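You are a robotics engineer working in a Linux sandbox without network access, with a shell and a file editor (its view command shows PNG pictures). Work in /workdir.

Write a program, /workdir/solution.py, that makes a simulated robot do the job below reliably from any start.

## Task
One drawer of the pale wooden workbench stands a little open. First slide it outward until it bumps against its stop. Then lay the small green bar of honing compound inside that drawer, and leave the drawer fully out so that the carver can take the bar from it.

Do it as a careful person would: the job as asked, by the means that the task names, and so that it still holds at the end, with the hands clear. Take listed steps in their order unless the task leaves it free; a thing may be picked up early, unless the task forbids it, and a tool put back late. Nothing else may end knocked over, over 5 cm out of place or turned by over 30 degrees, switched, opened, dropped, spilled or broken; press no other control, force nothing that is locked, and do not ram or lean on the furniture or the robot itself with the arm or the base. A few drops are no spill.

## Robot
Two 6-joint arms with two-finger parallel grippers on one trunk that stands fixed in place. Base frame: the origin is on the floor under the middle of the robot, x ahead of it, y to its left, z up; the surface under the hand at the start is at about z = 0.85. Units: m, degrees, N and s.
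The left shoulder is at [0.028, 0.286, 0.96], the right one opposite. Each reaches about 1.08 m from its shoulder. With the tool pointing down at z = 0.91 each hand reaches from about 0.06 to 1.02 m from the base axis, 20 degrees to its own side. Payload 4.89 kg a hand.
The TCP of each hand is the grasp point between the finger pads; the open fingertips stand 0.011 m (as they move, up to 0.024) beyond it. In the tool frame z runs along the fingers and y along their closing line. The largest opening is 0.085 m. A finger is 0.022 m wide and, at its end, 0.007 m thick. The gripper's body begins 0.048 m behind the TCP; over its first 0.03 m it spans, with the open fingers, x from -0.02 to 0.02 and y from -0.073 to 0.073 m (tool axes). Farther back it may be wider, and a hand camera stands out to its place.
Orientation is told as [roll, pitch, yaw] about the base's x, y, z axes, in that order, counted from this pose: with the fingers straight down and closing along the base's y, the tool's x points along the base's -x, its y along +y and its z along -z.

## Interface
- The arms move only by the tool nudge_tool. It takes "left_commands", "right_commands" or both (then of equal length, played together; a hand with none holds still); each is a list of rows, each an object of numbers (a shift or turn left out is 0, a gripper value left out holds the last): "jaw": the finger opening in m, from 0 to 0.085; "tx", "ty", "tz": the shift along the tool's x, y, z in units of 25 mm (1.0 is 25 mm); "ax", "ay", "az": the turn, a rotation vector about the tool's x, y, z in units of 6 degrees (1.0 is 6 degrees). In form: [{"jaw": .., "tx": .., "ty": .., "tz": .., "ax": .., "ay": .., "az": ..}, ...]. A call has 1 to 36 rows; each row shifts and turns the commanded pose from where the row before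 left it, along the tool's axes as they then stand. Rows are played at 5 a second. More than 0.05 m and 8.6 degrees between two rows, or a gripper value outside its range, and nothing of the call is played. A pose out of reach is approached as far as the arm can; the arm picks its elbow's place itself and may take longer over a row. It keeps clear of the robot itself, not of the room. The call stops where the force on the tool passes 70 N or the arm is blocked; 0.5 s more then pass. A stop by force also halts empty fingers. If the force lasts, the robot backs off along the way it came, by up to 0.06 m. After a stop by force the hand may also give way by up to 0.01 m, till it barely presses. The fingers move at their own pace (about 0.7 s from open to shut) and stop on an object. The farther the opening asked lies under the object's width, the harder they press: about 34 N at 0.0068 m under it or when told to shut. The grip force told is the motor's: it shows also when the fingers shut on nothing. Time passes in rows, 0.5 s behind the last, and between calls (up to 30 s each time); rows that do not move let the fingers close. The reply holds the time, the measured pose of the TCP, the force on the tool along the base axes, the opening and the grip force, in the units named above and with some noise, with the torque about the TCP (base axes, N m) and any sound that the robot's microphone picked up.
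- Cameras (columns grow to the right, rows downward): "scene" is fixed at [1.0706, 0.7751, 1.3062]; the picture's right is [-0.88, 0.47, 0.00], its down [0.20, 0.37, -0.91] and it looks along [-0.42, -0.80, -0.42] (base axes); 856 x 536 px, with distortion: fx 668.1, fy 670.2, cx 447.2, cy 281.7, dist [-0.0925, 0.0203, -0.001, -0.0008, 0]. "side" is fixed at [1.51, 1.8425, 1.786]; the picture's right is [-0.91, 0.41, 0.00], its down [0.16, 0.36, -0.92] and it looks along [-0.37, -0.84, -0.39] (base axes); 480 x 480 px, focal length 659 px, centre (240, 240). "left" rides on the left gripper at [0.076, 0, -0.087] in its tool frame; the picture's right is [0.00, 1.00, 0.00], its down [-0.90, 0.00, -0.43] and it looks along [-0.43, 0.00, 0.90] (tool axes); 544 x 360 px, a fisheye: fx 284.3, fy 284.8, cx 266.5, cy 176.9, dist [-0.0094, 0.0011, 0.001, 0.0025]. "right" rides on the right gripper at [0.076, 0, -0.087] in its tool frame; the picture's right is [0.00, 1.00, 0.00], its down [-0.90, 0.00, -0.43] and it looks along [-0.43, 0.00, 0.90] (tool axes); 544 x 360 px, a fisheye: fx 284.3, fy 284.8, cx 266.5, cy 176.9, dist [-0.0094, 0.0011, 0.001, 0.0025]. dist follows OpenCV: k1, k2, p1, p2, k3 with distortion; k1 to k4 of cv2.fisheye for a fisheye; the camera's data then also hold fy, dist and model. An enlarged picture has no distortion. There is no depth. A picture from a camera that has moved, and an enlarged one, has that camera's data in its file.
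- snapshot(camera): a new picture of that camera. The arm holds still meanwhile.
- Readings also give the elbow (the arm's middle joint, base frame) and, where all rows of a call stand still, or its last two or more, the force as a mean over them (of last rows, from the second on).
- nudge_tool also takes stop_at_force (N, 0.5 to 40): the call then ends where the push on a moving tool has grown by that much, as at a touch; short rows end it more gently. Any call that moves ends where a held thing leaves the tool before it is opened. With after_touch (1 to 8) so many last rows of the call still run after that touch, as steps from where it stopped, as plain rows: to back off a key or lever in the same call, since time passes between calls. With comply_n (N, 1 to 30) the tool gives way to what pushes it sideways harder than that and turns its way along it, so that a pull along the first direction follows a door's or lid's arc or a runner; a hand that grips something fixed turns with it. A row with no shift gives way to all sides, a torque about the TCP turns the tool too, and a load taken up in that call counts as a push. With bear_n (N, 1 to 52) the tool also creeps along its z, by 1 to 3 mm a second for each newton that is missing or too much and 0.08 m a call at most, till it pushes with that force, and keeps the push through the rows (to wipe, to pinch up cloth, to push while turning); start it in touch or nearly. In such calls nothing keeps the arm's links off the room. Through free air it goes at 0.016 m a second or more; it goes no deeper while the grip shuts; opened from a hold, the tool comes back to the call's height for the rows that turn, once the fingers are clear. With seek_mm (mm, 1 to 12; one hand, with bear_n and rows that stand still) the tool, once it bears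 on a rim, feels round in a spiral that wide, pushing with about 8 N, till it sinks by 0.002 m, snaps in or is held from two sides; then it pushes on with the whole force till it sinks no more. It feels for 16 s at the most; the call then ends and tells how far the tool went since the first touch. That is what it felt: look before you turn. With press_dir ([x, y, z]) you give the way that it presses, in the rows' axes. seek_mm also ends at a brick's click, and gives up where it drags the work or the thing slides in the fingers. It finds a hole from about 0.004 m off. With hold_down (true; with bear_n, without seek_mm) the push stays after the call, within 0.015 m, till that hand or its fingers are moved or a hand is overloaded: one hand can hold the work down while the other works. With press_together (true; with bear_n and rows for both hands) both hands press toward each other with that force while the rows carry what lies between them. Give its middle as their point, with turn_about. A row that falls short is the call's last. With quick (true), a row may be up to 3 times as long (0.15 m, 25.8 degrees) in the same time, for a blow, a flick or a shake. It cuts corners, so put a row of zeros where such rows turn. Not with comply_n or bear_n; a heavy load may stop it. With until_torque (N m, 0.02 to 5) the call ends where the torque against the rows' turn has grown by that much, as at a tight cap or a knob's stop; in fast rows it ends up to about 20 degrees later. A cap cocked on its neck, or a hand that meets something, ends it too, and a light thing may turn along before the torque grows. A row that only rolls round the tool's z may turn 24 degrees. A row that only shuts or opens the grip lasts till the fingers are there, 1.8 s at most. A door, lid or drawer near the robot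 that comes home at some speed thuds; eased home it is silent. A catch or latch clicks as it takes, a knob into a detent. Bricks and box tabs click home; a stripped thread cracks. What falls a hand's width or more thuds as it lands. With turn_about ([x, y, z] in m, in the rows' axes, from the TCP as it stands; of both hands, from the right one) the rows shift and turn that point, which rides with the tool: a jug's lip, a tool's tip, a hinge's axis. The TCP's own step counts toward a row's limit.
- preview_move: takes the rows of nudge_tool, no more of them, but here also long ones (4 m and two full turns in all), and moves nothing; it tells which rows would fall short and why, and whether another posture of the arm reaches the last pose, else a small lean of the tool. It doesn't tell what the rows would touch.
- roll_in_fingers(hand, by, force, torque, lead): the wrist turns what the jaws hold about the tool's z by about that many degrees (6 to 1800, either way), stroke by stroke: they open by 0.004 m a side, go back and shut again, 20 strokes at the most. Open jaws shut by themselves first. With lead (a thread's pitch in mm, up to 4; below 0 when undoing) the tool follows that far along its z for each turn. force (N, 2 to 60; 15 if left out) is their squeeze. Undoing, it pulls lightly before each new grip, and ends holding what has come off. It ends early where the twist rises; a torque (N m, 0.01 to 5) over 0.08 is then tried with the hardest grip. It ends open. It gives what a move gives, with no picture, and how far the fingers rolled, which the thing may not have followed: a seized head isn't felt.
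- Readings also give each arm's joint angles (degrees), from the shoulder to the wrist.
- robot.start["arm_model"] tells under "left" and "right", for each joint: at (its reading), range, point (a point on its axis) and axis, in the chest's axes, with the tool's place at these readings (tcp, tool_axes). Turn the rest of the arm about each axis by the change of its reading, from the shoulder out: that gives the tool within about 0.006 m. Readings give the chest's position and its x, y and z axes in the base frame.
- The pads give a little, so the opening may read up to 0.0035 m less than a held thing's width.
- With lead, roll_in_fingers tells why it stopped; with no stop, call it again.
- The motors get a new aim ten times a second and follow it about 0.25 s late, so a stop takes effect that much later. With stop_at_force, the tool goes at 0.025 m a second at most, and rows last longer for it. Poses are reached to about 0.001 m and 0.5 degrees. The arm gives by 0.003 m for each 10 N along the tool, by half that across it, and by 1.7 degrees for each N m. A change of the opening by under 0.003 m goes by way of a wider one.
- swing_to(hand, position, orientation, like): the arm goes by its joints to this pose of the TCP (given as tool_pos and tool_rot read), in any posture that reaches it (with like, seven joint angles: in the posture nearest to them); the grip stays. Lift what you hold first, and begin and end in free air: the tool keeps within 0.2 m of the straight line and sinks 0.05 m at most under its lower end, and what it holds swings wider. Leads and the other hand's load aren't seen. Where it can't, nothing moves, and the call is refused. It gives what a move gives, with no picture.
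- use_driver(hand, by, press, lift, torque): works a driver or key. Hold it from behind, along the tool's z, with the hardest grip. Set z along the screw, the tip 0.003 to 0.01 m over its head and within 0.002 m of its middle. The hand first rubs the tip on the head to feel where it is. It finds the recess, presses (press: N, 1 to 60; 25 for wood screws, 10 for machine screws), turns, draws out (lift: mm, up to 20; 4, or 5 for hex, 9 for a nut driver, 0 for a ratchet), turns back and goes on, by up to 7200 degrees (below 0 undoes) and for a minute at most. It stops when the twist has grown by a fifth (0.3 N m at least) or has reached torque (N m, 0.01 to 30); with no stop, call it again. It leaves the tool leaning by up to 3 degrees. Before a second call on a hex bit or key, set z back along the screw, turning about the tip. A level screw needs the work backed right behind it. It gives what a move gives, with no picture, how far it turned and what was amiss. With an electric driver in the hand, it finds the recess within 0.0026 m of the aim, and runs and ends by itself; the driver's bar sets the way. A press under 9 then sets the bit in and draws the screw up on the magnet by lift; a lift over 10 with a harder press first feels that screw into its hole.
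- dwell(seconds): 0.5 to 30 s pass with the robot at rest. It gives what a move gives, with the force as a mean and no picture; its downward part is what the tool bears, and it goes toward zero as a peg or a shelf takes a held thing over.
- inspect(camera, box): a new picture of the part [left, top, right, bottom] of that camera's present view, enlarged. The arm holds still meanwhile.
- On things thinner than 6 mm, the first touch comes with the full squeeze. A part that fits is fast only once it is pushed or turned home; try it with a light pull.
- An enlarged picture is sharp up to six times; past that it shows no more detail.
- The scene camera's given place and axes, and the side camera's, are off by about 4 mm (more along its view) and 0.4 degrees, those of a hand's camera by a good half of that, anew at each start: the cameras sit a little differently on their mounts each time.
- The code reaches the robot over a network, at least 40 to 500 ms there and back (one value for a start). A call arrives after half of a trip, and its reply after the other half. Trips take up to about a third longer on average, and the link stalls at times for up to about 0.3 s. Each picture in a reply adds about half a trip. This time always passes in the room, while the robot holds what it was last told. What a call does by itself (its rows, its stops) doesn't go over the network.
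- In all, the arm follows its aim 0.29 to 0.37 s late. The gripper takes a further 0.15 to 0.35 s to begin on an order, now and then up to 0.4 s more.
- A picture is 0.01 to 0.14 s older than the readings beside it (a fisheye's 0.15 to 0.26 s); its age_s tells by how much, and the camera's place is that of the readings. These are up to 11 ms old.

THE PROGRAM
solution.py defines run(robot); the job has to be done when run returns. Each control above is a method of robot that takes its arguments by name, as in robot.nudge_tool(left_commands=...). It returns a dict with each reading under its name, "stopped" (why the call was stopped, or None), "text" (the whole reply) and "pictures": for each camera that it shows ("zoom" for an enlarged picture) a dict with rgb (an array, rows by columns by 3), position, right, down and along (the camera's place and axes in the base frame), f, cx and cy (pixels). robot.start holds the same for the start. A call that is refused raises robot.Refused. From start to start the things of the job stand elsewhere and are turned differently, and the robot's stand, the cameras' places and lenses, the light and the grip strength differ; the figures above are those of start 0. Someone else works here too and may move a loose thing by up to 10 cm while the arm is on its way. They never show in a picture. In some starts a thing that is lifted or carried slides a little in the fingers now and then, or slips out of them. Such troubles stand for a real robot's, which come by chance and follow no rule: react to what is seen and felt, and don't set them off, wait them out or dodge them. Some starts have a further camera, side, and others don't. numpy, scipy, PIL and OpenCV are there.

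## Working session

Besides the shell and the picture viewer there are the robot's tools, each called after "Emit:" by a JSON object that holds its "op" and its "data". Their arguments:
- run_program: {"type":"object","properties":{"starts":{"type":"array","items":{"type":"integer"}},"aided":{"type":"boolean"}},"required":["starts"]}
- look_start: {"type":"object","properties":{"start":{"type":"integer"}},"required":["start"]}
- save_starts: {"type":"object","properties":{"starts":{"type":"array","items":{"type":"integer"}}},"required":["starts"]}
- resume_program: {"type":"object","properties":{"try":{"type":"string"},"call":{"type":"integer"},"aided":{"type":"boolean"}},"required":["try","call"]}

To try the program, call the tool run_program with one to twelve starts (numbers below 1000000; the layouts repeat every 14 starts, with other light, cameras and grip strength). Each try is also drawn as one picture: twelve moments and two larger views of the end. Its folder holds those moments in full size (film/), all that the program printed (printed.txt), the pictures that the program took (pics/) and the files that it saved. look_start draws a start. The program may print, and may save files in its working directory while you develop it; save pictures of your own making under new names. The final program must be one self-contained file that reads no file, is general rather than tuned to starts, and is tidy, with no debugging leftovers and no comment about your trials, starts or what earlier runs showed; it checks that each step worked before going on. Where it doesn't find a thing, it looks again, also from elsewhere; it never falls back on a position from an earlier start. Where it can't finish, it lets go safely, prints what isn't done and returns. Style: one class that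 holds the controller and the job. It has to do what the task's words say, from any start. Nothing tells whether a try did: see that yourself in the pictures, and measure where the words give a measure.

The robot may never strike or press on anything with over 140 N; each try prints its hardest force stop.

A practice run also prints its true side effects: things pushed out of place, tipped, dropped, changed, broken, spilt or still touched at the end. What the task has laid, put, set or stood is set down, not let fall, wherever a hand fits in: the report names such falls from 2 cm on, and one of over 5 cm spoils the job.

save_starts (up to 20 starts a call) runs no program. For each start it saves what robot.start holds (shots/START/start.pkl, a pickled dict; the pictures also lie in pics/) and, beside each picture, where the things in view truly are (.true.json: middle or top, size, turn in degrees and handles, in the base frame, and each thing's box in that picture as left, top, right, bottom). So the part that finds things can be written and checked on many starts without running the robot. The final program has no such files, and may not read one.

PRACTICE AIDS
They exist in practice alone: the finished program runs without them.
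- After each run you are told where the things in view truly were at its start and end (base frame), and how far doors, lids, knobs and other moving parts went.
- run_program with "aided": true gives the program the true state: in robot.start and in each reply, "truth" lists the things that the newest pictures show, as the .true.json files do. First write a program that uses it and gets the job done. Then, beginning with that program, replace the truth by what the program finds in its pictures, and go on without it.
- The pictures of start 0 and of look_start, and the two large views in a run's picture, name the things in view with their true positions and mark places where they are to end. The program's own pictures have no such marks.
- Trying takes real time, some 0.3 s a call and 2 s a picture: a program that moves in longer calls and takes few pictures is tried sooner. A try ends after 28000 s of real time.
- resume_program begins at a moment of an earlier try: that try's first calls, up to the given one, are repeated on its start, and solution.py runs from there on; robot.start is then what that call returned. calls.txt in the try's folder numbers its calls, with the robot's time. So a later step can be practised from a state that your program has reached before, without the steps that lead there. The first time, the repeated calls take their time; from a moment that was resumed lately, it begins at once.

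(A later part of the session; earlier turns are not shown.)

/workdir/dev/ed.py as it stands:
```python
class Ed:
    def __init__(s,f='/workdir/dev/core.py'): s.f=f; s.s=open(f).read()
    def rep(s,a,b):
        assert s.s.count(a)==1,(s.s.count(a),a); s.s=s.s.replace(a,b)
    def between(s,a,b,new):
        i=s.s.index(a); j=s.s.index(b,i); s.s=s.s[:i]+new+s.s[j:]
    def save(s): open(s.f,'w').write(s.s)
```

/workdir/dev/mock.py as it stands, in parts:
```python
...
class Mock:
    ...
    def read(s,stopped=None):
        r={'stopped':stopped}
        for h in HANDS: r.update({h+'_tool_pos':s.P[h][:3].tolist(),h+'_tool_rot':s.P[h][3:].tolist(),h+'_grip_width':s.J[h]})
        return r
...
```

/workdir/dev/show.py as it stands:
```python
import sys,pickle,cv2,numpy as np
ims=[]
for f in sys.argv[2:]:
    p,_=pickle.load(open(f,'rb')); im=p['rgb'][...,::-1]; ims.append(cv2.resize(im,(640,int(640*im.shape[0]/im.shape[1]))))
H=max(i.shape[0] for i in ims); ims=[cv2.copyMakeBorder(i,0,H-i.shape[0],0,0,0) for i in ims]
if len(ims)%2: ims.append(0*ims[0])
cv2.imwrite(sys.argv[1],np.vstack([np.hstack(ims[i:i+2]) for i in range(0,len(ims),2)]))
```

View /workdir/runs/016_start16/film.png

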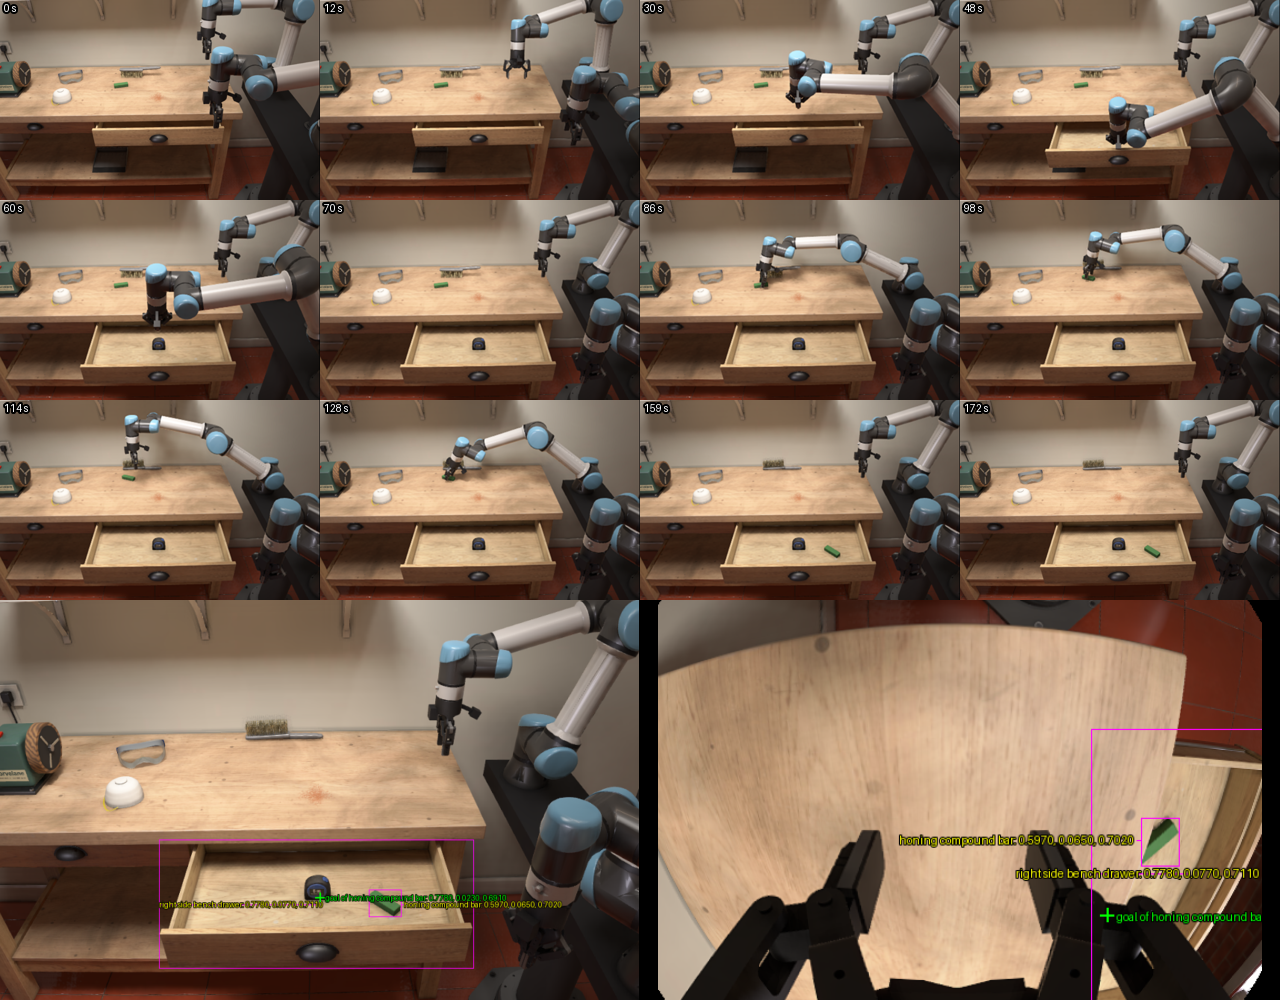

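```bash
cd /workdir/dev; sed -n 30,100p ../runs/016_start16/log.txt | cut -c1-250; ls ../runs/016_start16; python show.py b.png $(ls ../runs/016_start16/s*.pkl | sed -n 7,15p)
```

```text
  t 58.1 left 5  [0.777, 0.2112, 0.9005, 0.0, -10.0, -90.5] w 0.0 F [-0.7, 0.4, 1.0]  
  t 59.9 left 5  [0.7769, 0.2113, 0.9995, 0.0, -10.0, -90.5] w 0.0 F [0.6, 1.3, 1.4]  
  t 61.8 left 6  [0.777, 0.0964, 1.029, 0.1, 12.1, -90.1] w 0.0 F [-0.3, 0.0, -0.3]  
snap 6 left
front_in (pic, 0.4000) -> ([0.0, 1.0, 0.0], [[0.4064, 0.252, 0.7953], [1.1344, 0.252, 0.7953]]) cpu 0.8
clutter 16 [-0.0394, 0.0975, 0.6903] [0.0306, 0.1075, 0.6903]
snap 7 scene
bar_in (pic) -> {foot:[1.0282, -0.3935, 0.85], heading:15.9534, misfit:0.0047} cpu 0.2
plan_grip ({foot:[1.0282, -0.3935, 0.85], heading:15.9534, misfit:0.0047}) -> (right, [1.0249, -0.3944, 0.8703, 0.0, -20.0, 15.9534], 0.0640) cpu 0.2
  t 69.5 left 27  [0.413, 0.5033, 1.0008, 0.2, 0.1, 35.2] w 0.0 F [0.0, -0.1, -0.1]  
  t 74.5 right 21  [0.9202, -0.3966, 0.9999, -0.1, 0.3, 15.9] w 0.0853 F [-0.1, 0.5, -0.3]  
snap 8 right
clutter 151 [0.0631, -0.5124, 0.85] [0.3131, -0.4424, 0.85]
clutter 16 [-0.0394, 0.0975, 0.6903] [0.0306, 0.1075, 0.6903]
bar_in (pic) -> {foot:[1.0166, -0.3919, 0.85], heading:13.7851, misfit:0.0026} cpu 0.0
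plan_grip ({foot:[1.0166, -0.3919, 0.85], heading:13.7851, misfit:0.0026}) -> (right, [1.0141, -0.3925, 0.8699, 0.0, -15.0, 13.7851], 0.0640) cpu 0.1
  t 76.6 right 5  [0.987, -0.3999, 0.9764, -0.1, -15.0, 14.0] w 0.0853 F [-1.0, -0.5, 0.6]  
snap 9 right
clutter 117 [0.0631, -0.5177, 0.85] [0.3095, -0.4424, 0.85]
clutter 16 [-0.0394, 0.0975, 0.6903] [0.0306, 0.1075, 0.6903]
bar_in (pic) -> {foot:[1.0173, -0.3915, 0.85], heading:13.5329, misfit:0.0021} cpu 0.1
plan_grip ({foot:[1.0173, -0.3915, 0.85], heading:13.5329, misfit:0.0021}) -> (right, [1.0147, -0.3922, 0.8699, 0.0, -15.0, 13.5329], 0.0640) cpu 0.2
  t 78.7 right 3  [0.9872, -0.3998, 0.976, -0.1, -15.0, 14.0] w 0.0639 F [0.0, 0.6, -0.1]  
  t 80.9 right 7  [1.0039, -0.394, 0.9079, 0.4, -15.1, 13.4] w 0.0639 F [-0.3, -0.2, 0.6]  
snap 10 right
bar_in (pic) -> {foot:[1.0172, -0.391, 0.85], heading:193.5117, misfit:0.0018} cpu 0.1
  t 84.9 right 18 {'stop_at_force': 3.0} [1.0141, -0.393, 0.87, 0.0, -15.0, 13.5] w 0.0642 F [-0.1, 0.0, -0.2] TOUCH 
  t 86.3 right 3  [1.0114, -0.3932, 0.8786, -0.1, -15.0, 13.5] w 0.0642 F [0.2, 0.6, -0.7]  
  t 88.4 right 3  [1.0115, -0.3932, 0.8786, -0.1, -15.0, 13.5] w 0.0301 F [-1.1, 0.4, -0.5]  
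  t 90.2 right 5  [1.0053, -0.395, 0.9022, -0.1, -15.0, 13.5] w 0.0301 F [0.2, 0.6, -0.4]  
  t 92.8 right 9  [0.9736, -0.4855, 0.9327, 0.0, -15.2, -25.9] w 0.0301 F [-0.4, 0.5, -1.3]  
  t 96.4 right 14 {'stop_at_force': 4.0} [0.9733, -0.485, 0.8928, -0.2, -15.1, -26.4] w 0.0301 F [-0.3, 0.2, 0.5]  
  t 98.1 right 3  [0.9732, -0.4852, 0.8917, -0.2, -15.1, -26.3] w 0.0603 F [0.5, -0.2, 0.1]  
  t 99.7 right 4  [0.9724, -0.4851, 0.9213, -0.2, -15.1, -26.3] w 0.0603 F [-0.3, 0.7, -0.4]  
  t 101.3 right 4  [0.9731, -0.4842, 1.0007, -0.2, -15.1, -26.3] w 0.0603 F [-0.2, -0.4, -0.1]  
  t 106.8 right 24  [0.4002, -0.2848, 1.001, -0.1, 0.1, -0.3] w 0.0603 F [0.2, -0.3, -0.4]  
plan_grip ({foot:[1.0111, -0.3933, 0.8737], heading:13.5000, misfit:0.0000}) -> (right, [1.0062, -0.3945, 0.8945, 0.0, -30.0, 13.5], 0.0640) cpu 0.1
  t 112.0 right 21  [0.9214, -0.3961, 1.0, 0.2, 0.2, 13.6] w 0.0603 F [0.4, -0.1, -0.1]  
  t 113.9 right 3  [0.9214, -0.3961, 0.9998, 0.2, 0.2, 13.6] w 0.0854 F [-1.1, 0.4, 0.3]  
snap 11 right
clutter 87 [0.0535, -0.5891, 0.85] [0.2635, -0.5591, 0.85]
clutter 16 [-0.0394, 0.0975, 0.6903] [0.0306, 0.1075, 0.6903]
bar_in (pic) -> {foot:[0.978, -0.4905, 0.85], heading:-25.5400, misfit:0.0023} cpu 0.1
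plan_grip ({foot:[0.978, -0.4905, 0.85], heading:-25.5400, misfit:0.0023}) -> (right, [0.9742, -0.4886, 0.8706, 0.0, -25.0, -25.54], 0.0640) cpu 0.2
  t 118.0 right 14  [0.9322, -0.4688, 0.9709, 0.1, -25.1, -25.4] w 0.0854 F [-0.3, -0.4, 0.7]  
snap 12 right
clutter 97 [0.0223, -0.5891, 0.85] [0.2635, -0.5591, 0.85]
clutter 16 [-0.0394, 0.0975, 0.6903] [0.0306, 0.1075, 0.6903]
bar_in (pic) -> {foot:[0.9787, -0.4892, 0.85], heading:-25.9677, misfit:0.0022} cpu 0.1
plan_grip ({foot:[0.9787, -0.4892, 0.85], heading:-25.9677, misfit:0.0022}) -> (right, [0.9749, -0.4874, 0.8706, 0.0, -25.0, -25.9677], 0.0640) cpu 0.2
  t 120.2 right 3  [0.9322, -0.4688, 0.9709, 0.1, -25.2, -25.4] w 0.0645 F [-0.1, -0.3, 0.0]  
  t 122.4 right 7  [0.9599, -0.4793, 0.9067, 0.1, -25.1, -25.9] w 0.0645 F [0.1, 0.3, 0.9]  
snap 13 right
bar_in (pic) -> {foot:[0.9791, -0.4891, 0.85], heading:-26.1133, misfit:0.0018} cpu 0.1
  t 126.4 right 18 {'stop_at_force': 3.0} [0.9754, -0.4873, 0.8707, 0.0, -24.8, -26.2] w 0.0645 F [0.1, 0.5, 1.5] TOUCH 
  t 127.8 right 3  [0.9716, -0.4852, 0.8785, 0.0, -24.8, -26.1] w 0.0645 F [-0.3, -0.1, 0.7]  
  t 129.8 right 3  [0.9717, -0.4853, 0.8784, 0.0, -24.8, -26.1] w 0.0299 F [-0.6, -0.6, 0.5]  
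  t 131.5 right 5  [0.9627, -0.481, 0.9003, 0.0, -24.8, -26.1] w 0.0299 F [0.3, 0.4, -0.3]  
plan_carry (True) -> ([0.9627, -0.481, 0.9133, 0.0, -24.8, -26.1], [0.5895, -0.139, 0.9133, 0.0, -24.8, -45.1741], [0.59, 0.016, 0.9133, 0.0, -24.8, -45.1741], [0.5902, 0.071, 0.7536, 0.0, -24.8, -45.1741], [0.5902, 0.071, 0.7186, 0.0, -24.8, -45.174
  t 132.8 right 2  [0.9629, -0.48, 0.9132, 0.0, -24.8, -26.1] w 0.0299 F [0.5, 0.6, -0.8]  
  t 139.0 right 27  [0.5898, -0.1399, 0.914, -0.3, -24.6, -45.0] w 0.0299 F [-0.3, -0.6, -0.9]  
snap 14 right
clutter 97 [0.0223, -0.5891, 0.85] [0.2635, -0.5591, 0.85]
clutter 62 [-0.0295, 0.0886, 0.6903] [0.0905, 0.1386, 0.6903]
  t 143.6 right 18  [0.5908, 0.072, 0.7535, 0.1, -24.9, -45.2] w 0.0299 F [-0.6, 0.4, -1.8]  
  t 147.0 right 19 {'stop_at_force': 4.0} [0.5903, 0.0712, 0.7194, 0.1, -24.9, -45.1] w 0.0299 F [-0.2, -0.4, 0.6] TOUCH 
  t 149.0 right 3  [0.5903, 0.0712, 0.7194, 0.1, -24.9, -45.2] w 0.0606 F [0.0, -0.2, 0.7]  
  t 150.5 right 4  [0.5896, 0.0704, 0.7491, 0.1, -24.8, -45.2] w 0.0606 F [-0.5, 0.2, 0.2]  
  t 152.7 right 7  [0.5898, 0.0703, 0.9002, 0.1, -24.8, -45.2] w 0.0606 F [0.0, 0.3, 0.6]  
  t 154.5 right 5  [0.5897, 0.071, 1.0011, 0.1, -24.8, -45.2] w 0.0606 F [-1.4, 0.4, 0.6]  
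  t 158.6 right 17  [0.399, -0.286, 0.9982, 0.3, 0.0, -0.3] w 0.0606 F [-0.3, -0.1, 0.2]  
calls.txt
film
film.png
log.txt
pics
printed.txt
s01_left.pkl
s02_right.pkl
s03_right.pkl
s04_right.pkl
s05_right.pkl
s06_left.pkl
s07_scene.pkl
s08_right.pkl
s09_right.pkl
s10_right.pkl
s11_right.pkl
s12_right.pkl
s13_right.pkl
s14_right.pkl
s15_left.pkl
solution.py
```

View /workdir/dev/b.png

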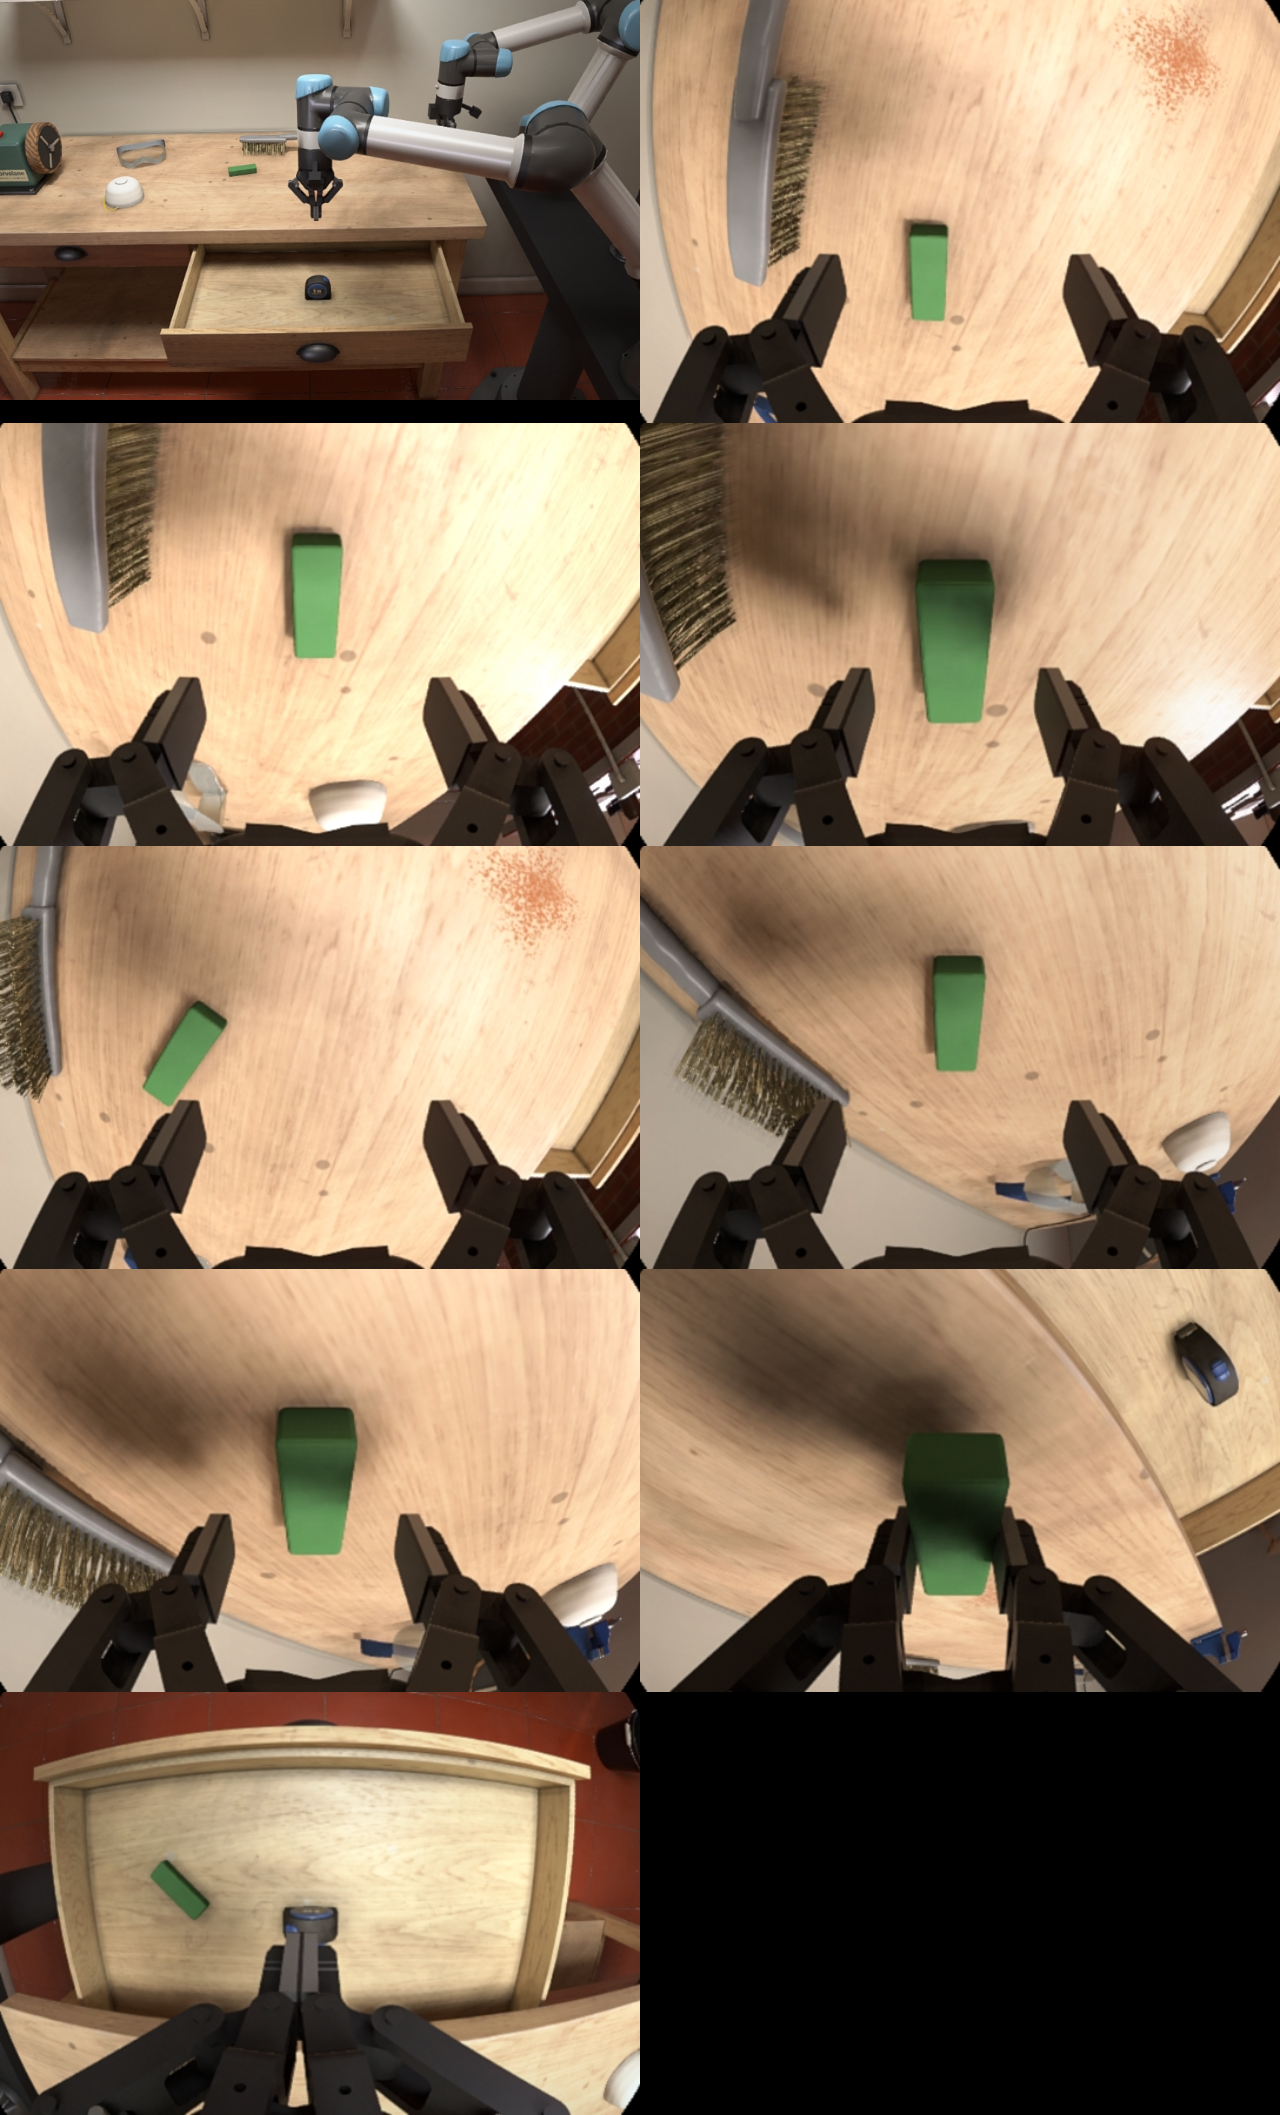

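```bash
cd /workdir/dev; cat > e8.py <<'EOF'
from ed import Ed
e=Ed()
e.rep("except (RuntimeError, self.robot.Refused) as trouble:","except (RuntimeError, ValueError, self.robot.Refused) as trouble:")
e.save()
EOF
python e8.py; grep -n "MOVE,SLIPS" fault.py; sed -i 's/^MOVE,SLIPS=.*/MOVE,SLIPS=False,2/' fault.py; cat core.py dbg.py fault.py > ../solution.py; python -c "import ast;ast.parse(open('../solution.py').read())"; echo ok
```

```text
6:MOVE,SLIPS=False,2
ok
```

Emit:
{"op": "run_program", "data": {"starts": [0,1,4,5,6,7,9,10,11,13]}}

```text
start 0: the program ran to its end; ended at 190 s after 90 calls; force stops 0; side effects: none; picture: runs/017_start0/film.png
truly, at the start (base frame, m): right side bench drawer middle [0.727, -0.188, 0.711], slid to 0.12 (shut 0.0, open 0.385); honing compound bar middle [0.903, -0.231, 0.861], turned -173.0 degrees; right side bench drawer inside top [0.727, -0.242, 0.691], turned 180.0 degrees; tape measure middle [0.727, -0.242, 0.724], turned 180.0 degrees; hand brush middle [0.85, -0.53, 0.889], turned -2.0 degrees
truly, at the end (base frame, m): right side bench drawer middle [0.728, 0.077, 0.711], slid to 0.3849 (shut 0.0, open 0.385); honing compound bar middle [0.551, 0.088, 0.702], turned -180.0 degrees; right side bench drawer inside top [0.728, 0.023, 0.691], turned 180.0 degrees
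truly, parts that move: right side bench drawer slides from 0 (shut) to 385 (open) mm: 120 at the start, 120 to 385 on the way, 384.9 at the end
The drawer came up against its stop, 0.330 m out from the bench.
TEST slip at [ 0.574  0.063  0.735 -0.2   -0.2    0.2  ]
Trouble: the bar slipped out of the fingers.
Trouble: stopped in row 3 (right hand): the held thing left the tool; the commanded pose is now the measured one.
TEST slip at [ 0.576  0.056  0.751 -0.3    0.1    0.3  ]
Trouble: the held thing left the tool.
Done: the drawer is fully out and the bar lies in it.

start 1: the program ran to its end; ended at 177 s after 85 calls; force stops 0; side effects: none; picture: runs/017_start1/film.png
truly, at the start (base frame, m): right side bench drawer middle [0.677, -0.238, 0.711], slid to 0.12 (shut 0.0, open 0.385); honing compound bar middle [0.962, -0.401, 0.861], turned 94.0 degrees; right side bench drawer inside top [0.677, -0.292, 0.691], turned 180.0 degrees; tape measure middle [0.677, -0.292, 0.724], turned 180.0 degrees
truly, at the end (base frame, m): right side bench drawer middle [0.678, 0.027, 0.711], slid to 0.385 (shut 0.0, open 0.385); honing compound bar middle [0.494, 0.041, 0.702], turned 180.0 degrees; right side bench drawer inside top [0.677, -0.027, 0.691], turned 180.0 degrees
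truly, parts that move: right side bench drawer slides from 0 (shut) to 385 (open) mm: 120 at the start, 120 to 385 on the way, 385 at the end
The drawer came up against its stop, 0.327 m out from the bench.
TEST slip at [  0.664  -0.264   0.917   2.1     0.1   -28.6  ]
Trouble: the held thing left the tool.
TEST slip at [  0.656  -0.264   0.912  -0.1    -0.3   -27.7  ]
Trouble: the held thing left the tool.
Done: the drawer is fully out and the bar lies in it.

start 4: the program ran to its end; ended at 186 s after 92 calls; force stops 0; side effects: none; picture: runs/017_start4/film.png
truly, at the start (base frame, m): right side bench drawer middle [0.777, -0.188, 0.711], slid to 0.12 (shut 0.0, open 0.385); honing compound bar middle [0.921, -0.173, 0.861], turned 20.0 degrees; right side bench drawer inside top [0.777, -0.242, 0.691], turned 180.0 degrees
truly, at the end (base frame, m): right side bench drawer middle [0.778, 0.077, 0.711], slid to 0.385 (shut 0.0, open 0.385); honing compound bar middle [0.596, 0.089, 0.702], turned 0.0 degrees; right side bench drawer inside top [0.778, 0.023, 0.691], turned 180.0 degrees
truly, parts that move: right side bench drawer slides from 0 (shut) to 385 (open) mm: 120 at the start, 120 to 385 on the way, 385 at the end
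The drawer came up against its stop, 0.326 m out from the bench.
TEST slip at [ 0.593 -0.118  0.913  0.4   -5.2    0.1  ]
Trouble: the held thing left the tool.
TEST slip at [ 0.594  0.062  0.808  0.    -0.2    0.1  ]
Trouble: the held thing left the tool.
Done: the drawer is fully out and the bar lies in it.

start 5: the program ran to its end; ended at 190 s after 87 calls; force stops 0; side effects: none; picture: runs/017_start5/film.png
truly, at the start (base frame, m): right side bench drawer middle [0.677, -0.188, 0.711], slid to 0.12 (shut 0.0, open 0.385); honing compound bar middle [0.911, -0.343, 0.861], turned 109.0 degrees; right side bench drawer inside top [0.677, -0.242, 0.691], turned 180.0 degrees; tape measure middle [0.677, -0.242, 0.724], turned 180.0 degrees; hand brush middle [0.8, -0.53, 0.889], turned -2.0 degrees
truly, at the end (base frame, m): right side bench drawer middle [0.678, 0.077, 0.711], slid to 0.385 (shut 0.0, open 0.385); honing compound bar middle [0.502, 0.09, 0.702], turned 180.0 degrees; right side bench drawer inside top [0.678, 0.023, 0.691], turned 180.0 degrees
truly, parts that move: right side bench drawer slides from 0 (shut) to 385 (open) mm: 120 at the start, 120 to 385 on the way, 385 at the end
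The drawer came up against its stop, 0.328 m out from the bench.
TEST slip at [  0.701  -0.242   0.91    0.2     0.    -35.5  ]
Trouble: the held thing left the tool.
TEST slip at [ 0.538 -0.163  0.91   0.1   -0.2   -7.1  ]
Trouble: the held thing left the tool.
Done: the drawer is fully out and the bar lies in it.

start 6: the program ran to its end; ended at 191 s after 94 calls; force stops 0; side effects: compound was dropped, not set down; honing compound bar was let fall 14 cm into its place; picture: runs/017_start6/film.png
truly, at the start (base frame, m): right side bench drawer middle [0.777, -0.188, 0.711], slid to 0.12 (shut 0.0, open 0.385); honing compound bar middle [0.957, -0.269, 0.861], turned -49.0 degrees; right side bench drawer inside top [0.777, -0.242, 0.691], turned 180.0 degrees
truly, at the end (base frame, m): right side bench drawer middle [0.778, 0.077, 0.711], slid to 0.385 (shut 0.0, open 0.385); honing compound bar middle [0.596, 0.088, 0.702], turned 0.0 degrees; right side bench drawer inside top [0.778, 0.023, 0.691], turned 180.0 degrees
truly, parts that move: right side bench drawer slides from 0 (shut) to 385 (open) mm: 120 at the start, 120 to 385 on the way, 385 at the end
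The drawer came up against its stop, 0.329 m out from the bench.
TEST slip at [ 0.63  -0.15   0.912 -0.3   -5.    -1.8  ]
Trouble: the held thing left the tool.
TEST slip at [ 0.595  0.061  0.809  0.    -0.1    0.1  ]
Trouble: the held thing left the tool.
Done: the drawer is fully out and the bar lies in it.

start 7: the program ran to its end; ended at 180 s after 89 calls; force stops 0; side effects: none; picture: runs/017_start7/film.png
truly, at the start (base frame, m): right side bench drawer middle [0.727, -0.138, 0.711], slid to 0.12 (shut 0.0, open 0.385); honing compound bar middle [1.032, -0.167, 0.861], turned -13.0 degrees
truly, at the end (base frame, m): right side bench drawer middle [0.728, 0.127, 0.711], slid to 0.385 (shut 0.0, open 0.385); honing compound bar middle [0.546, 0.14, 0.702], turned 0.0 degrees; right side bench drawer inside top [0.728, 0.073, 0.691], turned 180.0 degrees
truly, parts that move: right side bench drawer slides from 0 (shut) to 385 (open) mm: 120 at the start, 120 to 385 on the way, 385 at the end
The drawer came up against its stop, 0.328 m out from the bench.
TEST slip at [  0.833  -0.21    0.883   0.    -30.    -13.4  ]
TEST slip at [ 0.677 -0.149  0.909  0.    -0.4   -6.4  ]
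Trouble: the held thing left the tool.
Done: the drawer is fully out and the bar lies in it.

start 9: the program ran to its end; ended at 276 s after 63 calls; force stops 0; side effects: compound was dropped, not set down; honing compound bar was let fall 19 cm into its place; picture: runs/017_start9/film.png
truly, at the start (base frame, m): right side bench drawer middle [0.677, -0.188, 0.711], slid to 0.12 (shut 0.0, open 0.385); honing compound bar middle [0.931, -0.172, 0.861], turned 155.0 degrees; right side bench drawer inside top [0.677, -0.242, 0.691], turned 180.0 degrees; tape measure middle [0.677, -0.242, 0.724], turned 180.0 degrees
truly, at the end (base frame, m): right side bench drawer middle [0.678, 0.077, 0.711], slid to 0.385 (shut 0.0, open 0.385); honing compound bar middle [0.501, -0.049, 0.702], turned 177.0 degrees; right side bench drawer inside top [0.678, 0.023, 0.691], turned 180.0 degrees
truly, parts that move: right side bench drawer slides from 0 (shut) to 385 (open) mm: 120 at the start, 120 to 385 on the way, 385 at the end
The drawer came up against its stop, 0.329 m out from the bench.
TEST slip at [ 0.502 -0.008  0.91   0.2   -4.8    0.3  ]
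Trouble: the held thing left the tool.
Trouble: the bar lies where no hand can grip it.
Trouble: the bar lies where no hand can grip it.
Trouble: the bar lies where no hand can grip it.
Trouble: the bar lies where no hand can grip it.
Trouble: the bar lies where no hand can grip it.
Trouble: the bar lies where no hand can grip it.
Trouble: the bar lies where no hand can grip it.
Trouble: the bar lies where no hand can grip it.
Trouble: the bar lies where no hand can grip it.
Not done: the bar was not laid in the drawer.

start 10: the program ran to its end; ended at 158 s after 73 calls; force stops 0; side effects: compound was dropped, not set down; honing compound bar was let fall 9 cm into its place; picture: runs/017_start10/film.png
truly, at the start (base frame, m): right side bench drawer middle [0.677, -0.238, 0.711], slid to 0.12 (shut 0.0, open 0.385); honing compound bar middle [0.937, -0.328, 0.861], turned -96.0 degrees; right side bench drawer inside top [0.677, -0.292, 0.691], turned 180.0 degrees; tape measure middle [0.677, -0.292, 0.724], turned 180.0 degrees; hand brush middle [0.8, -0.58, 0.889], turned -2.0 degrees
truly, at the end (base frame, m): right side bench drawer middle [0.678, 0.027, 0.711], slid to 0.385 (shut 0.0, open 0.385); honing compound bar middle [0.517, 0.036, 0.702], turned -180.0 degrees; right side bench drawer inside top [0.677, -0.027, 0.691], turned 180.0 degrees
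truly, parts that move: right side bench drawer slides from 0 (shut) to 385 (open) mm: 120 at the start, 120 to 385 on the way, 385 at the end
The drawer came up against its stop, 0.327 m out from the bench.
TEST slip at [ 0.518  0.03   0.762  0.1   -0.3    0.9  ]
Trouble: the held thing left the tool.
TEST slip at [0.518 0.036 0.717 0.1   0.1   0.6  ]
Done: the drawer is fully out and the bar lies in it.

start 11: the program ran to its end; ended at 303 s after 78 calls; force stops 0; side effects: compound was dropped, not set down; honing compound bar was let fall 19 cm into its place; picture: runs/017_start11/film.png
truly, at the start (base frame, m): right side bench drawer middle [0.727, -0.188, 0.711], slid to 0.12 (shut 0.0, open 0.385); honing compound bar middle [1.032, -0.387, 0.861], turned -38.0 degrees; right side bench drawer inside top [0.727, -0.242, 0.691], turned 180.0 degrees; hand brush middle [0.85, -0.53, 0.889], turned -2.0 degrees; tape measure middle [0.727, -0.242, 0.724], turned 180.0 degrees
truly, at the end (base frame, m): right side bench drawer middle [0.728, 0.077, 0.711], slid to 0.385 (shut 0.0, open 0.385); honing compound bar middle [0.545, -0.081, 0.706], turned -3.0 degrees; right side bench drawer inside top [0.728, 0.023, 0.691], turned 180.0 degrees
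truly, parts that move: right side bench drawer slides from 0 (shut) to 385 (open) mm: 120 at the start, 120 to 385 on the way, 385 at the end
The drawer came up against its stop, 0.327 m out from the bench.
TEST slip at [  0.56   -0.147   0.912   0.    -20.2     0.   ]
Trouble: the held thing left the tool.
TEST slip at [ 0.54  -0.008  0.912  0.2   -0.1    0.   ]
Trouble: the held thing left the tool.
Trouble: the bar lies where no hand can grip it.
Trouble: the bar lies where no hand can grip it.
Trouble: the bar lies where no hand can grip it.
Trouble: the bar lies where no hand can grip it.
Trouble: the bar lies where no hand can grip it.
Trouble: the bar lies where no hand can grip it.
Trouble: the bar lies where no hand can grip it.
Trouble: the bar lies where no hand can grip it.
Not done: the bar was not laid in the drawer.

start 13: the program ran to its end; ended at 202 s after 90 calls; force stops 0; side effects: none; picture: runs/017_start13/film.png
truly, at the start (base frame, m): right side bench drawer middle [0.778, -0.187, 0.711], slid to 0.12 (shut 0.0, open 0.385); honing compound bar middle [1.069, -0.135, 0.861], turned -154.0 degrees; right side bench drawer inside top [0.778, -0.242, 0.691], turned -180.0 degrees
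truly, at the end (base frame, m): right side bench drawer middle [0.778, 0.078, 0.711], slid to 0.385 (shut 0.0, open 0.385); honing compound bar middle [0.602, 0.088, 0.702], turned 180.0 degrees; right side bench drawer inside top [0.778, 0.023, 0.691], turned -180.0 degrees
truly, parts that move: right side bench drawer slides from 0 (shut) to 385 (open) mm: 120 at the start, 120 to 385 on the way, 385 at the end
The drawer came up against its stop, 0.331 m out from the bench.
TEST slip at [  0.839  -0.243   0.898  -0.2   -40.1    26.   ]
Trouble: the bar slipped out of the fingers.
TEST slip at [ 0.71  -0.187  0.912  0.2    0.    11.5  ]
Trouble: the held thing left the tool.
Done: the drawer is fully out and the bar lies in it.
```

```bash
cd /workdir; cp dev/core.py solution.py; python -m pyflakes solution.py 2>&1 | head; python -c "import ast;ast.parse(open('solution.py').read())"; grep -n -E "open\(|pickle|TEST|truth|debug|start [0-9]" solution.py; grep -n "#" solution.py; awk 'length>115' solution.py | wc -l; md5sum solution.py
```

```text
python3.13: No module named pyflakes
18:# The robot.
23:STRETCH = (0.24, 0.809)  # usable distances from the shoulder to the wrist
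24:MAX_TWIST = 150.0  # usable turn of the last joint
25:BEAM = np.array([0.16, 0.55])  # how far the trunk's cross beam stands out, ahead and to each side
26:HAND_BALLS = np.array([  # x, y, z, radius in the tool frame: knuckles, body, camera, plug
31:# Sizes of the furniture and of the bar; where they stand is found in the pictures.
34:SLAB = 0.05  # thickness of the bench top
35:SHELF = ((0.05, 0.36), (0.10, 0.42), (0.16, 0.47), (0.24, 0.52))  # from the wall, over the top
36:BOARD = 0.018  # thickness of the drawer's front board
37:DRAWER_DEPTH = 0.105  # from the top of that board down to the drawer's floor
44:STANDOFF = 0.04  # the last stretch before a grip is made by feel
45:CARRY_HEIGHT = 0.035  # of the bar over the ground; from there it is lowered by feel
55:        self.axes = np.eye(3)  # the bench's axes, as rows
56:        self.edge = None  # outward coordinate of the bench's front edge
57:        self.front = None  # outward coordinate of the drawer's outer face
58:        self.ends = None  # along coordinates of the front board's ends
59:        self.rim = BENCH_TOP - SLAB  # height of the front board's top
60:        self.stop = None  # where the outer face stands with the drawer as far out as it goes
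61:        self.clutter = np.zeros((0, 3))  # bench coordinates of spots that other things take up
62:        self.load = None  # hand that holds the bar, and the bar's foot seen from its TCP
65:    # ------------------------------------------------------------------ geometry
129:    # ------------------------------------------------------------------ arm model
222:    # ------------------------------------------------------------------ motion
312:    # ------------------------------------------------------------------ pictures
504:    # ------------------------------------------------------------------ the drawer
626:    # ------------------------------------------------------------------ the bar
830:    # ------------------------------------------------------------------ the job
0
fbd25a66fdb968107ede2f7a83a6415d  solution.py
```

Emit:
{"op": "run_program", "data": {"starts": [196,197,198,199,200,201,202,203,204,205,206,207]}}

```text
start 196: the program ran to its end; ended at 136 s after 49 calls; force stops 0; side effects: none; picture: runs/018_start196/film.png
truly, at the start (base frame, m): right side bench drawer middle [0.728, -0.187, 0.711], slid to 0.12 (shut 0.0, open 0.385); honing compound bar middle [0.903, -0.231, 0.861], turned -172.0 degrees; right side bench drawer inside top [0.728, -0.242, 0.691], turned -180.0 degrees
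truly, at the end (base frame, m): right side bench drawer middle [0.728, 0.078, 0.711], slid to 0.385 (shut 0.0, open 0.385); honing compound bar middle [0.523, 0.089, 0.702], turned -180.0 degrees; right side bench drawer inside top [0.728, 0.023, 0.691], turned -180.0 degrees
truly, parts that move: right side bench drawer slides from 0 (shut) to 385 (open) mm: 120 at the start, 120 to 385 on the way, 385 at the end
The drawer came up against its stop, 0.327 m out from the bench.
Done: the drawer is fully out and the bar lies in it.

start 197: the program ran to its end; ended at 124 s after 49 calls; force stops 0; side effects: none; picture: runs/018_start197/film.png
truly, at the start (base frame, m): right side bench drawer middle [0.677, -0.238, 0.711], slid to 0.12 (shut 0.0, open 0.385); honing compound bar middle [0.962, -0.401, 0.861], turned 94.0 degrees; hand brush middle [0.8, -0.58, 0.889], turned -2.0 degrees; tape measure middle [0.677, -0.292, 0.724], turned 180.0 degrees
truly, at the end (base frame, m): right side bench drawer middle [0.678, 0.027, 0.711], slid to 0.385 (shut 0.0, open 0.385); honing compound bar middle [0.5, 0.036, 0.702], turned 180.0 degrees; right side bench drawer inside top [0.677, -0.027, 0.691], turned 180.0 degrees
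truly, parts that move: right side bench drawer slides from 0 (shut) to 385 (open) mm: 120 at the start, 120 to 385 on the way, 385 at the end
The drawer came up against its stop, 0.332 m out from the bench.
Done: the drawer is fully out and the bar lies in it.

start 198: the program ran to its end; ended at 133 s after 52 calls; force stops 0; side effects: none; picture: runs/018_start198/film.png
truly, at the start (base frame, m): right side bench drawer middle [0.777, -0.188, 0.711], slid to 0.12 (shut 0.0, open 0.385); honing compound bar middle [1.019, -0.39, 0.861], turned -166.0 degrees; right side bench drawer inside top [0.777, -0.242, 0.691], turned 180.0 degrees; large carving blank middle [0.72, -0.58, 1.47], turned 21.0 degrees
truly, at the end (base frame, m): right side bench drawer middle [0.778, 0.077, 0.711], slid to 0.385 (shut 0.0, open 0.385); honing compound bar middle [0.621, 0.093, 0.702], turned -180.0 degrees; right side bench drawer inside top [0.778, 0.023, 0.691], turned 180.0 degrees
truly, parts that move: right side bench drawer slides from 0 (shut) to 385 (open) mm: 120 at the start, 120 to 385 on the way, 385 at the end
The drawer came up against its stop, 0.326 m out from the bench.
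Done: the drawer is fully out and the bar lies in it.

start 199: the program ran to its end; ended at 98 s after 49 calls; force stops 0; side effects: none; picture: runs/018_start199/film.png
truly, at the start (base frame, m): right side bench drawer middle [0.647, 0.382, 0.711], slid to 0.12 (shut 0.0, open 0.385); honing compound bar middle [0.897, 0.345, 0.861], turned 132.0 degrees; right side bench drawer inside top [0.686, 0.343, 0.691], turned -135.0 degrees
truly, at the end (base frame, m): right side bench drawer middle [0.539, 0.49, 0.711], slid to 0.2726 (shut 0.0, open 0.385); honing compound bar middle [0.618, 0.633, 0.702], turned 90.0 degrees; right side bench drawer inside top [0.578, 0.451, 0.691], turned -135.0 degrees; tape measure middle [0.577, 0.451, 0.724], turned -135.0 degrees
truly, parts that move: right side bench drawer slides from 0 (shut) to 385 (open) mm: 120 at the start, 120 to 272.8 on the way, 272.6 at the end
The drawer came up against its stop, 0.215 m out from the bench.
Done: the drawer is fully out and the bar lies in it.

start 200: the program ran to its end; ended at 121 s after 51 calls; force stops 0; side effects: none; picture: runs/018_start200/film.png
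truly, at the start (base frame, m): right side bench drawer middle [0.777, -0.188, 0.711], slid to 0.12 (shut 0.0, open 0.385); honing compound bar middle [0.921, -0.173, 0.861], turned 20.0 degrees; right side bench drawer inside top [0.777, -0.242, 0.691], turned 180.0 degrees
truly, at the end (base frame, m): right side bench drawer middle [0.778, 0.077, 0.711], slid to 0.385 (shut 0.0, open 0.385); honing compound bar middle [0.598, 0.092, 0.702], turned 0.0 degrees; right side bench drawer inside top [0.778, 0.023, 0.691], turned 180.0 degrees
truly, parts that move: right side bench drawer slides from 0 (shut) to 385 (open) mm: 120 at the start, 120 to 385 on the way, 385 at the end
The drawer came up against its stop, 0.324 m out from the bench.
Done: the drawer is fully out and the bar lies in it.

start 201: the program ran to its end; ended at 120 s after 50 calls; force stops 0; side effects: none; picture: runs/018_start201/film.png
truly, at the start (base frame, m): right side bench drawer middle [0.677, -0.188, 0.711], slid to 0.12 (shut 0.0, open 0.385); honing compound bar middle [0.911, -0.343, 0.861], turned 109.0 degrees; right side bench drawer inside top [0.677, -0.242, 0.691], turned 180.0 degrees; tape measure middle [0.677, -0.242, 0.724], turned 180.0 degrees; hand brush middle [0.8, -0.53, 0.889], turned -2.0 degrees
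truly, at the end (base frame, m): right side bench drawer middle [0.678, 0.077, 0.711], slid to 0.385 (shut 0.0, open 0.385); honing compound bar middle [0.516, 0.09, 0.702], turned -180.0 degrees; right side bench drawer inside top [0.678, 0.023, 0.691], turned 180.0 degrees
truly, parts that move: right side bench drawer slides from 0 (shut) to 385 (open) mm: 120 at the start, 120 to 385 on the way, 385 at the end
The drawer came up against its stop, 0.334 m out from the bench.
Done: the drawer is fully out and the bar lies in it.

start 202: the program ran to its end; ended at 140 s after 51 calls; force stops 0; side effects: none; picture: runs/018_start202/film.png
truly, at the start (base frame, m): right side bench drawer middle [0.777, -0.188, 0.711], slid to 0.12 (shut 0.0, open 0.385); honing compound bar middle [0.957, -0.269, 0.861], turned -49.0 degrees
truly, at the end (base frame, m): right side bench drawer middle [0.778, 0.077, 0.711], slid to 0.385 (shut 0.0, open 0.385); honing compound bar middle [0.622, 0.087, 0.702], turned 0.0 degrees; right side bench drawer inside top [0.778, 0.023, 0.691], turned 180.0 degrees
truly, parts that move: right side bench drawer slides from 0 (shut) to 385 (open) mm: 120 at the start, 120 to 385 on the way, 385 at the end
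The drawer came up against its stop, 0.328 m out from the bench.
Done: the drawer is fully out and the bar lies in it.

start 203: the program ran to its end; ended at 149 s after 69 calls; force stops 0; side effects: none; picture: runs/018_start203/film.png
truly, at the start (base frame, m): right side bench drawer middle [0.727, -0.138, 0.711], slid to 0.12 (shut 0.0, open 0.385); honing compound bar middle [1.032, -0.167, 0.861], turned -13.0 degrees; right side bench drawer inside top [0.727, -0.192, 0.691], turned 180.0 degrees; tape measure middle [0.727, -0.192, 0.724], turned 180.0 degrees; hand brush middle [0.85, -0.48, 0.889], turned -2.0 degrees
truly, at the end (base frame, m): right side bench drawer middle [0.728, 0.127, 0.711], slid to 0.385 (shut 0.0, open 0.385); honing compound bar middle [0.571, 0.147, 0.702], turned 0.0 degrees; right side bench drawer inside top [0.728, 0.073, 0.691], turned 180.0 degrees
truly, parts that move: right side bench drawer slides from 0 (shut) to 385 (open) mm: 120 at the start, 120 to 385 on the way, 385 at the end
The drawer came up against its stop, 0.317 m out from the bench.
Done: the drawer is fully out and the bar lies in it.

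start 204: the program ran to its end; ended at 142 s after 50 calls; force stops 0; side effects: none; picture: runs/018_start204/film.png
truly, at the start (base frame, m): right side bench drawer middle [0.677, -0.188, 0.711], slid to 0.12 (shut 0.0, open 0.385); honing compound bar middle [0.839, -0.383, 0.861], turned -55.0 degrees; right side bench drawer inside top [0.677, -0.242, 0.691], turned 180.0 degrees; tape measure middle [0.677, -0.242, 0.724], turned 180.0 degrees
truly, at the end (base frame, m): right side bench drawer middle [0.678, 0.077, 0.711], slid to 0.385 (shut 0.0, open 0.385); honing compound bar middle [0.5, 0.09, 0.702], turned 0.0 degrees; right side bench drawer inside top [0.678, 0.023, 0.691], turned 180.0 degrees
truly, parts that move: right side bench drawer slides from 0 (shut) to 385 (open) mm: 120 at the start, 120 to 385 on the way, 385 at the end
The drawer came up against its stop, 0.326 m out from the bench.
Done: the drawer is fully out and the bar lies in it.

start 205: the program ran to its end; ended at 131 s after 49 calls; force stops 0; side effects: none; picture: runs/018_start205/film.png
truly, at the start (base frame, m): right side bench drawer middle [0.677, -0.188, 0.711], slid to 0.12 (shut 0.0, open 0.385); honing compound bar middle [0.931, -0.172, 0.861], turned 155.0 degrees; right side bench drawer inside top [0.677, -0.242, 0.691], turned 180.0 degrees
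truly, at the end (base frame, m): right side bench drawer middle [0.678, 0.077, 0.711], slid to 0.385 (shut 0.0, open 0.385); honing compound bar middle [0.502, 0.087, 0.702], turned -180.0 degrees; right side bench drawer inside top [0.678, 0.023, 0.691], turned 180.0 degrees
truly, parts that move: right side bench drawer slides from 0 (shut) to 385 (open) mm: 120 at the start, 120 to 385 on the way, 385 at the end
The drawer came up against its stop, 0.329 m out from the bench.
Done: the drawer is fully out and the bar lies in it.

start 206: the program ran to its end; ended at 128 s after 48 calls; force stops 0; side effects: none; picture: runs/018_start206/film.png
truly, at the start (base frame, m): right side bench drawer middle [0.677, -0.238, 0.711], slid to 0.12 (shut 0.0, open 0.385); honing compound bar middle [0.937, -0.328, 0.861], turned -96.0 degrees; right side bench drawer inside top [0.677, -0.292, 0.691], turned 180.0 degrees; tape measure middle [0.677, -0.292, 0.724], turned 180.0 degrees
truly, at the end (base frame, m): right side bench drawer middle [0.678, 0.027, 0.711], slid to 0.385 (shut 0.0, open 0.385); honing compound bar middle [0.517, 0.041, 0.702], turned 180.0 degrees; right side bench drawer inside top [0.677, -0.027, 0.691], turned 180.0 degrees
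truly, parts that move: right side bench drawer slides from 0 (shut) to 385 (open) mm: 120 at the start, 120 to 385 on the way, 385 at the end
The drawer came up against its stop, 0.324 m out from the bench.
Done: the drawer is fully out and the bar lies in it.

start 207: the program ran to its end; ended at 148 s after 53 calls; force stops 0; side effects: none; picture: runs/018_start207/film.png
truly, at the start (base frame, m): right side bench drawer middle [0.727, -0.188, 0.711], slid to 0.12 (shut 0.0, open 0.385); honing compound bar middle [1.032, -0.387, 0.861], turned -38.0 degrees; right side bench drawer inside top [0.727, -0.242, 0.691], turned 180.0 degrees; tape measure middle [0.727, -0.242, 0.724], turned 180.0 degrees
truly, at the end (base frame, m): right side bench drawer middle [0.728, 0.077, 0.711], slid to 0.385 (shut 0.0, open 0.385); honing compound bar middle [0.566, 0.085, 0.702], turned -45.0 degrees; right side bench drawer inside top [0.728, 0.023, 0.691], turned 180.0 degrees
truly, parts that move: right side bench drawer slides from 0 (shut) to 385 (open) mm: 120 at the start, 120 to 385 on the way, 385 at the end
The drawer came up against its stop, 0.336 m out from the bench.
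Done: the drawer is fully out and the bar lies in it.
```

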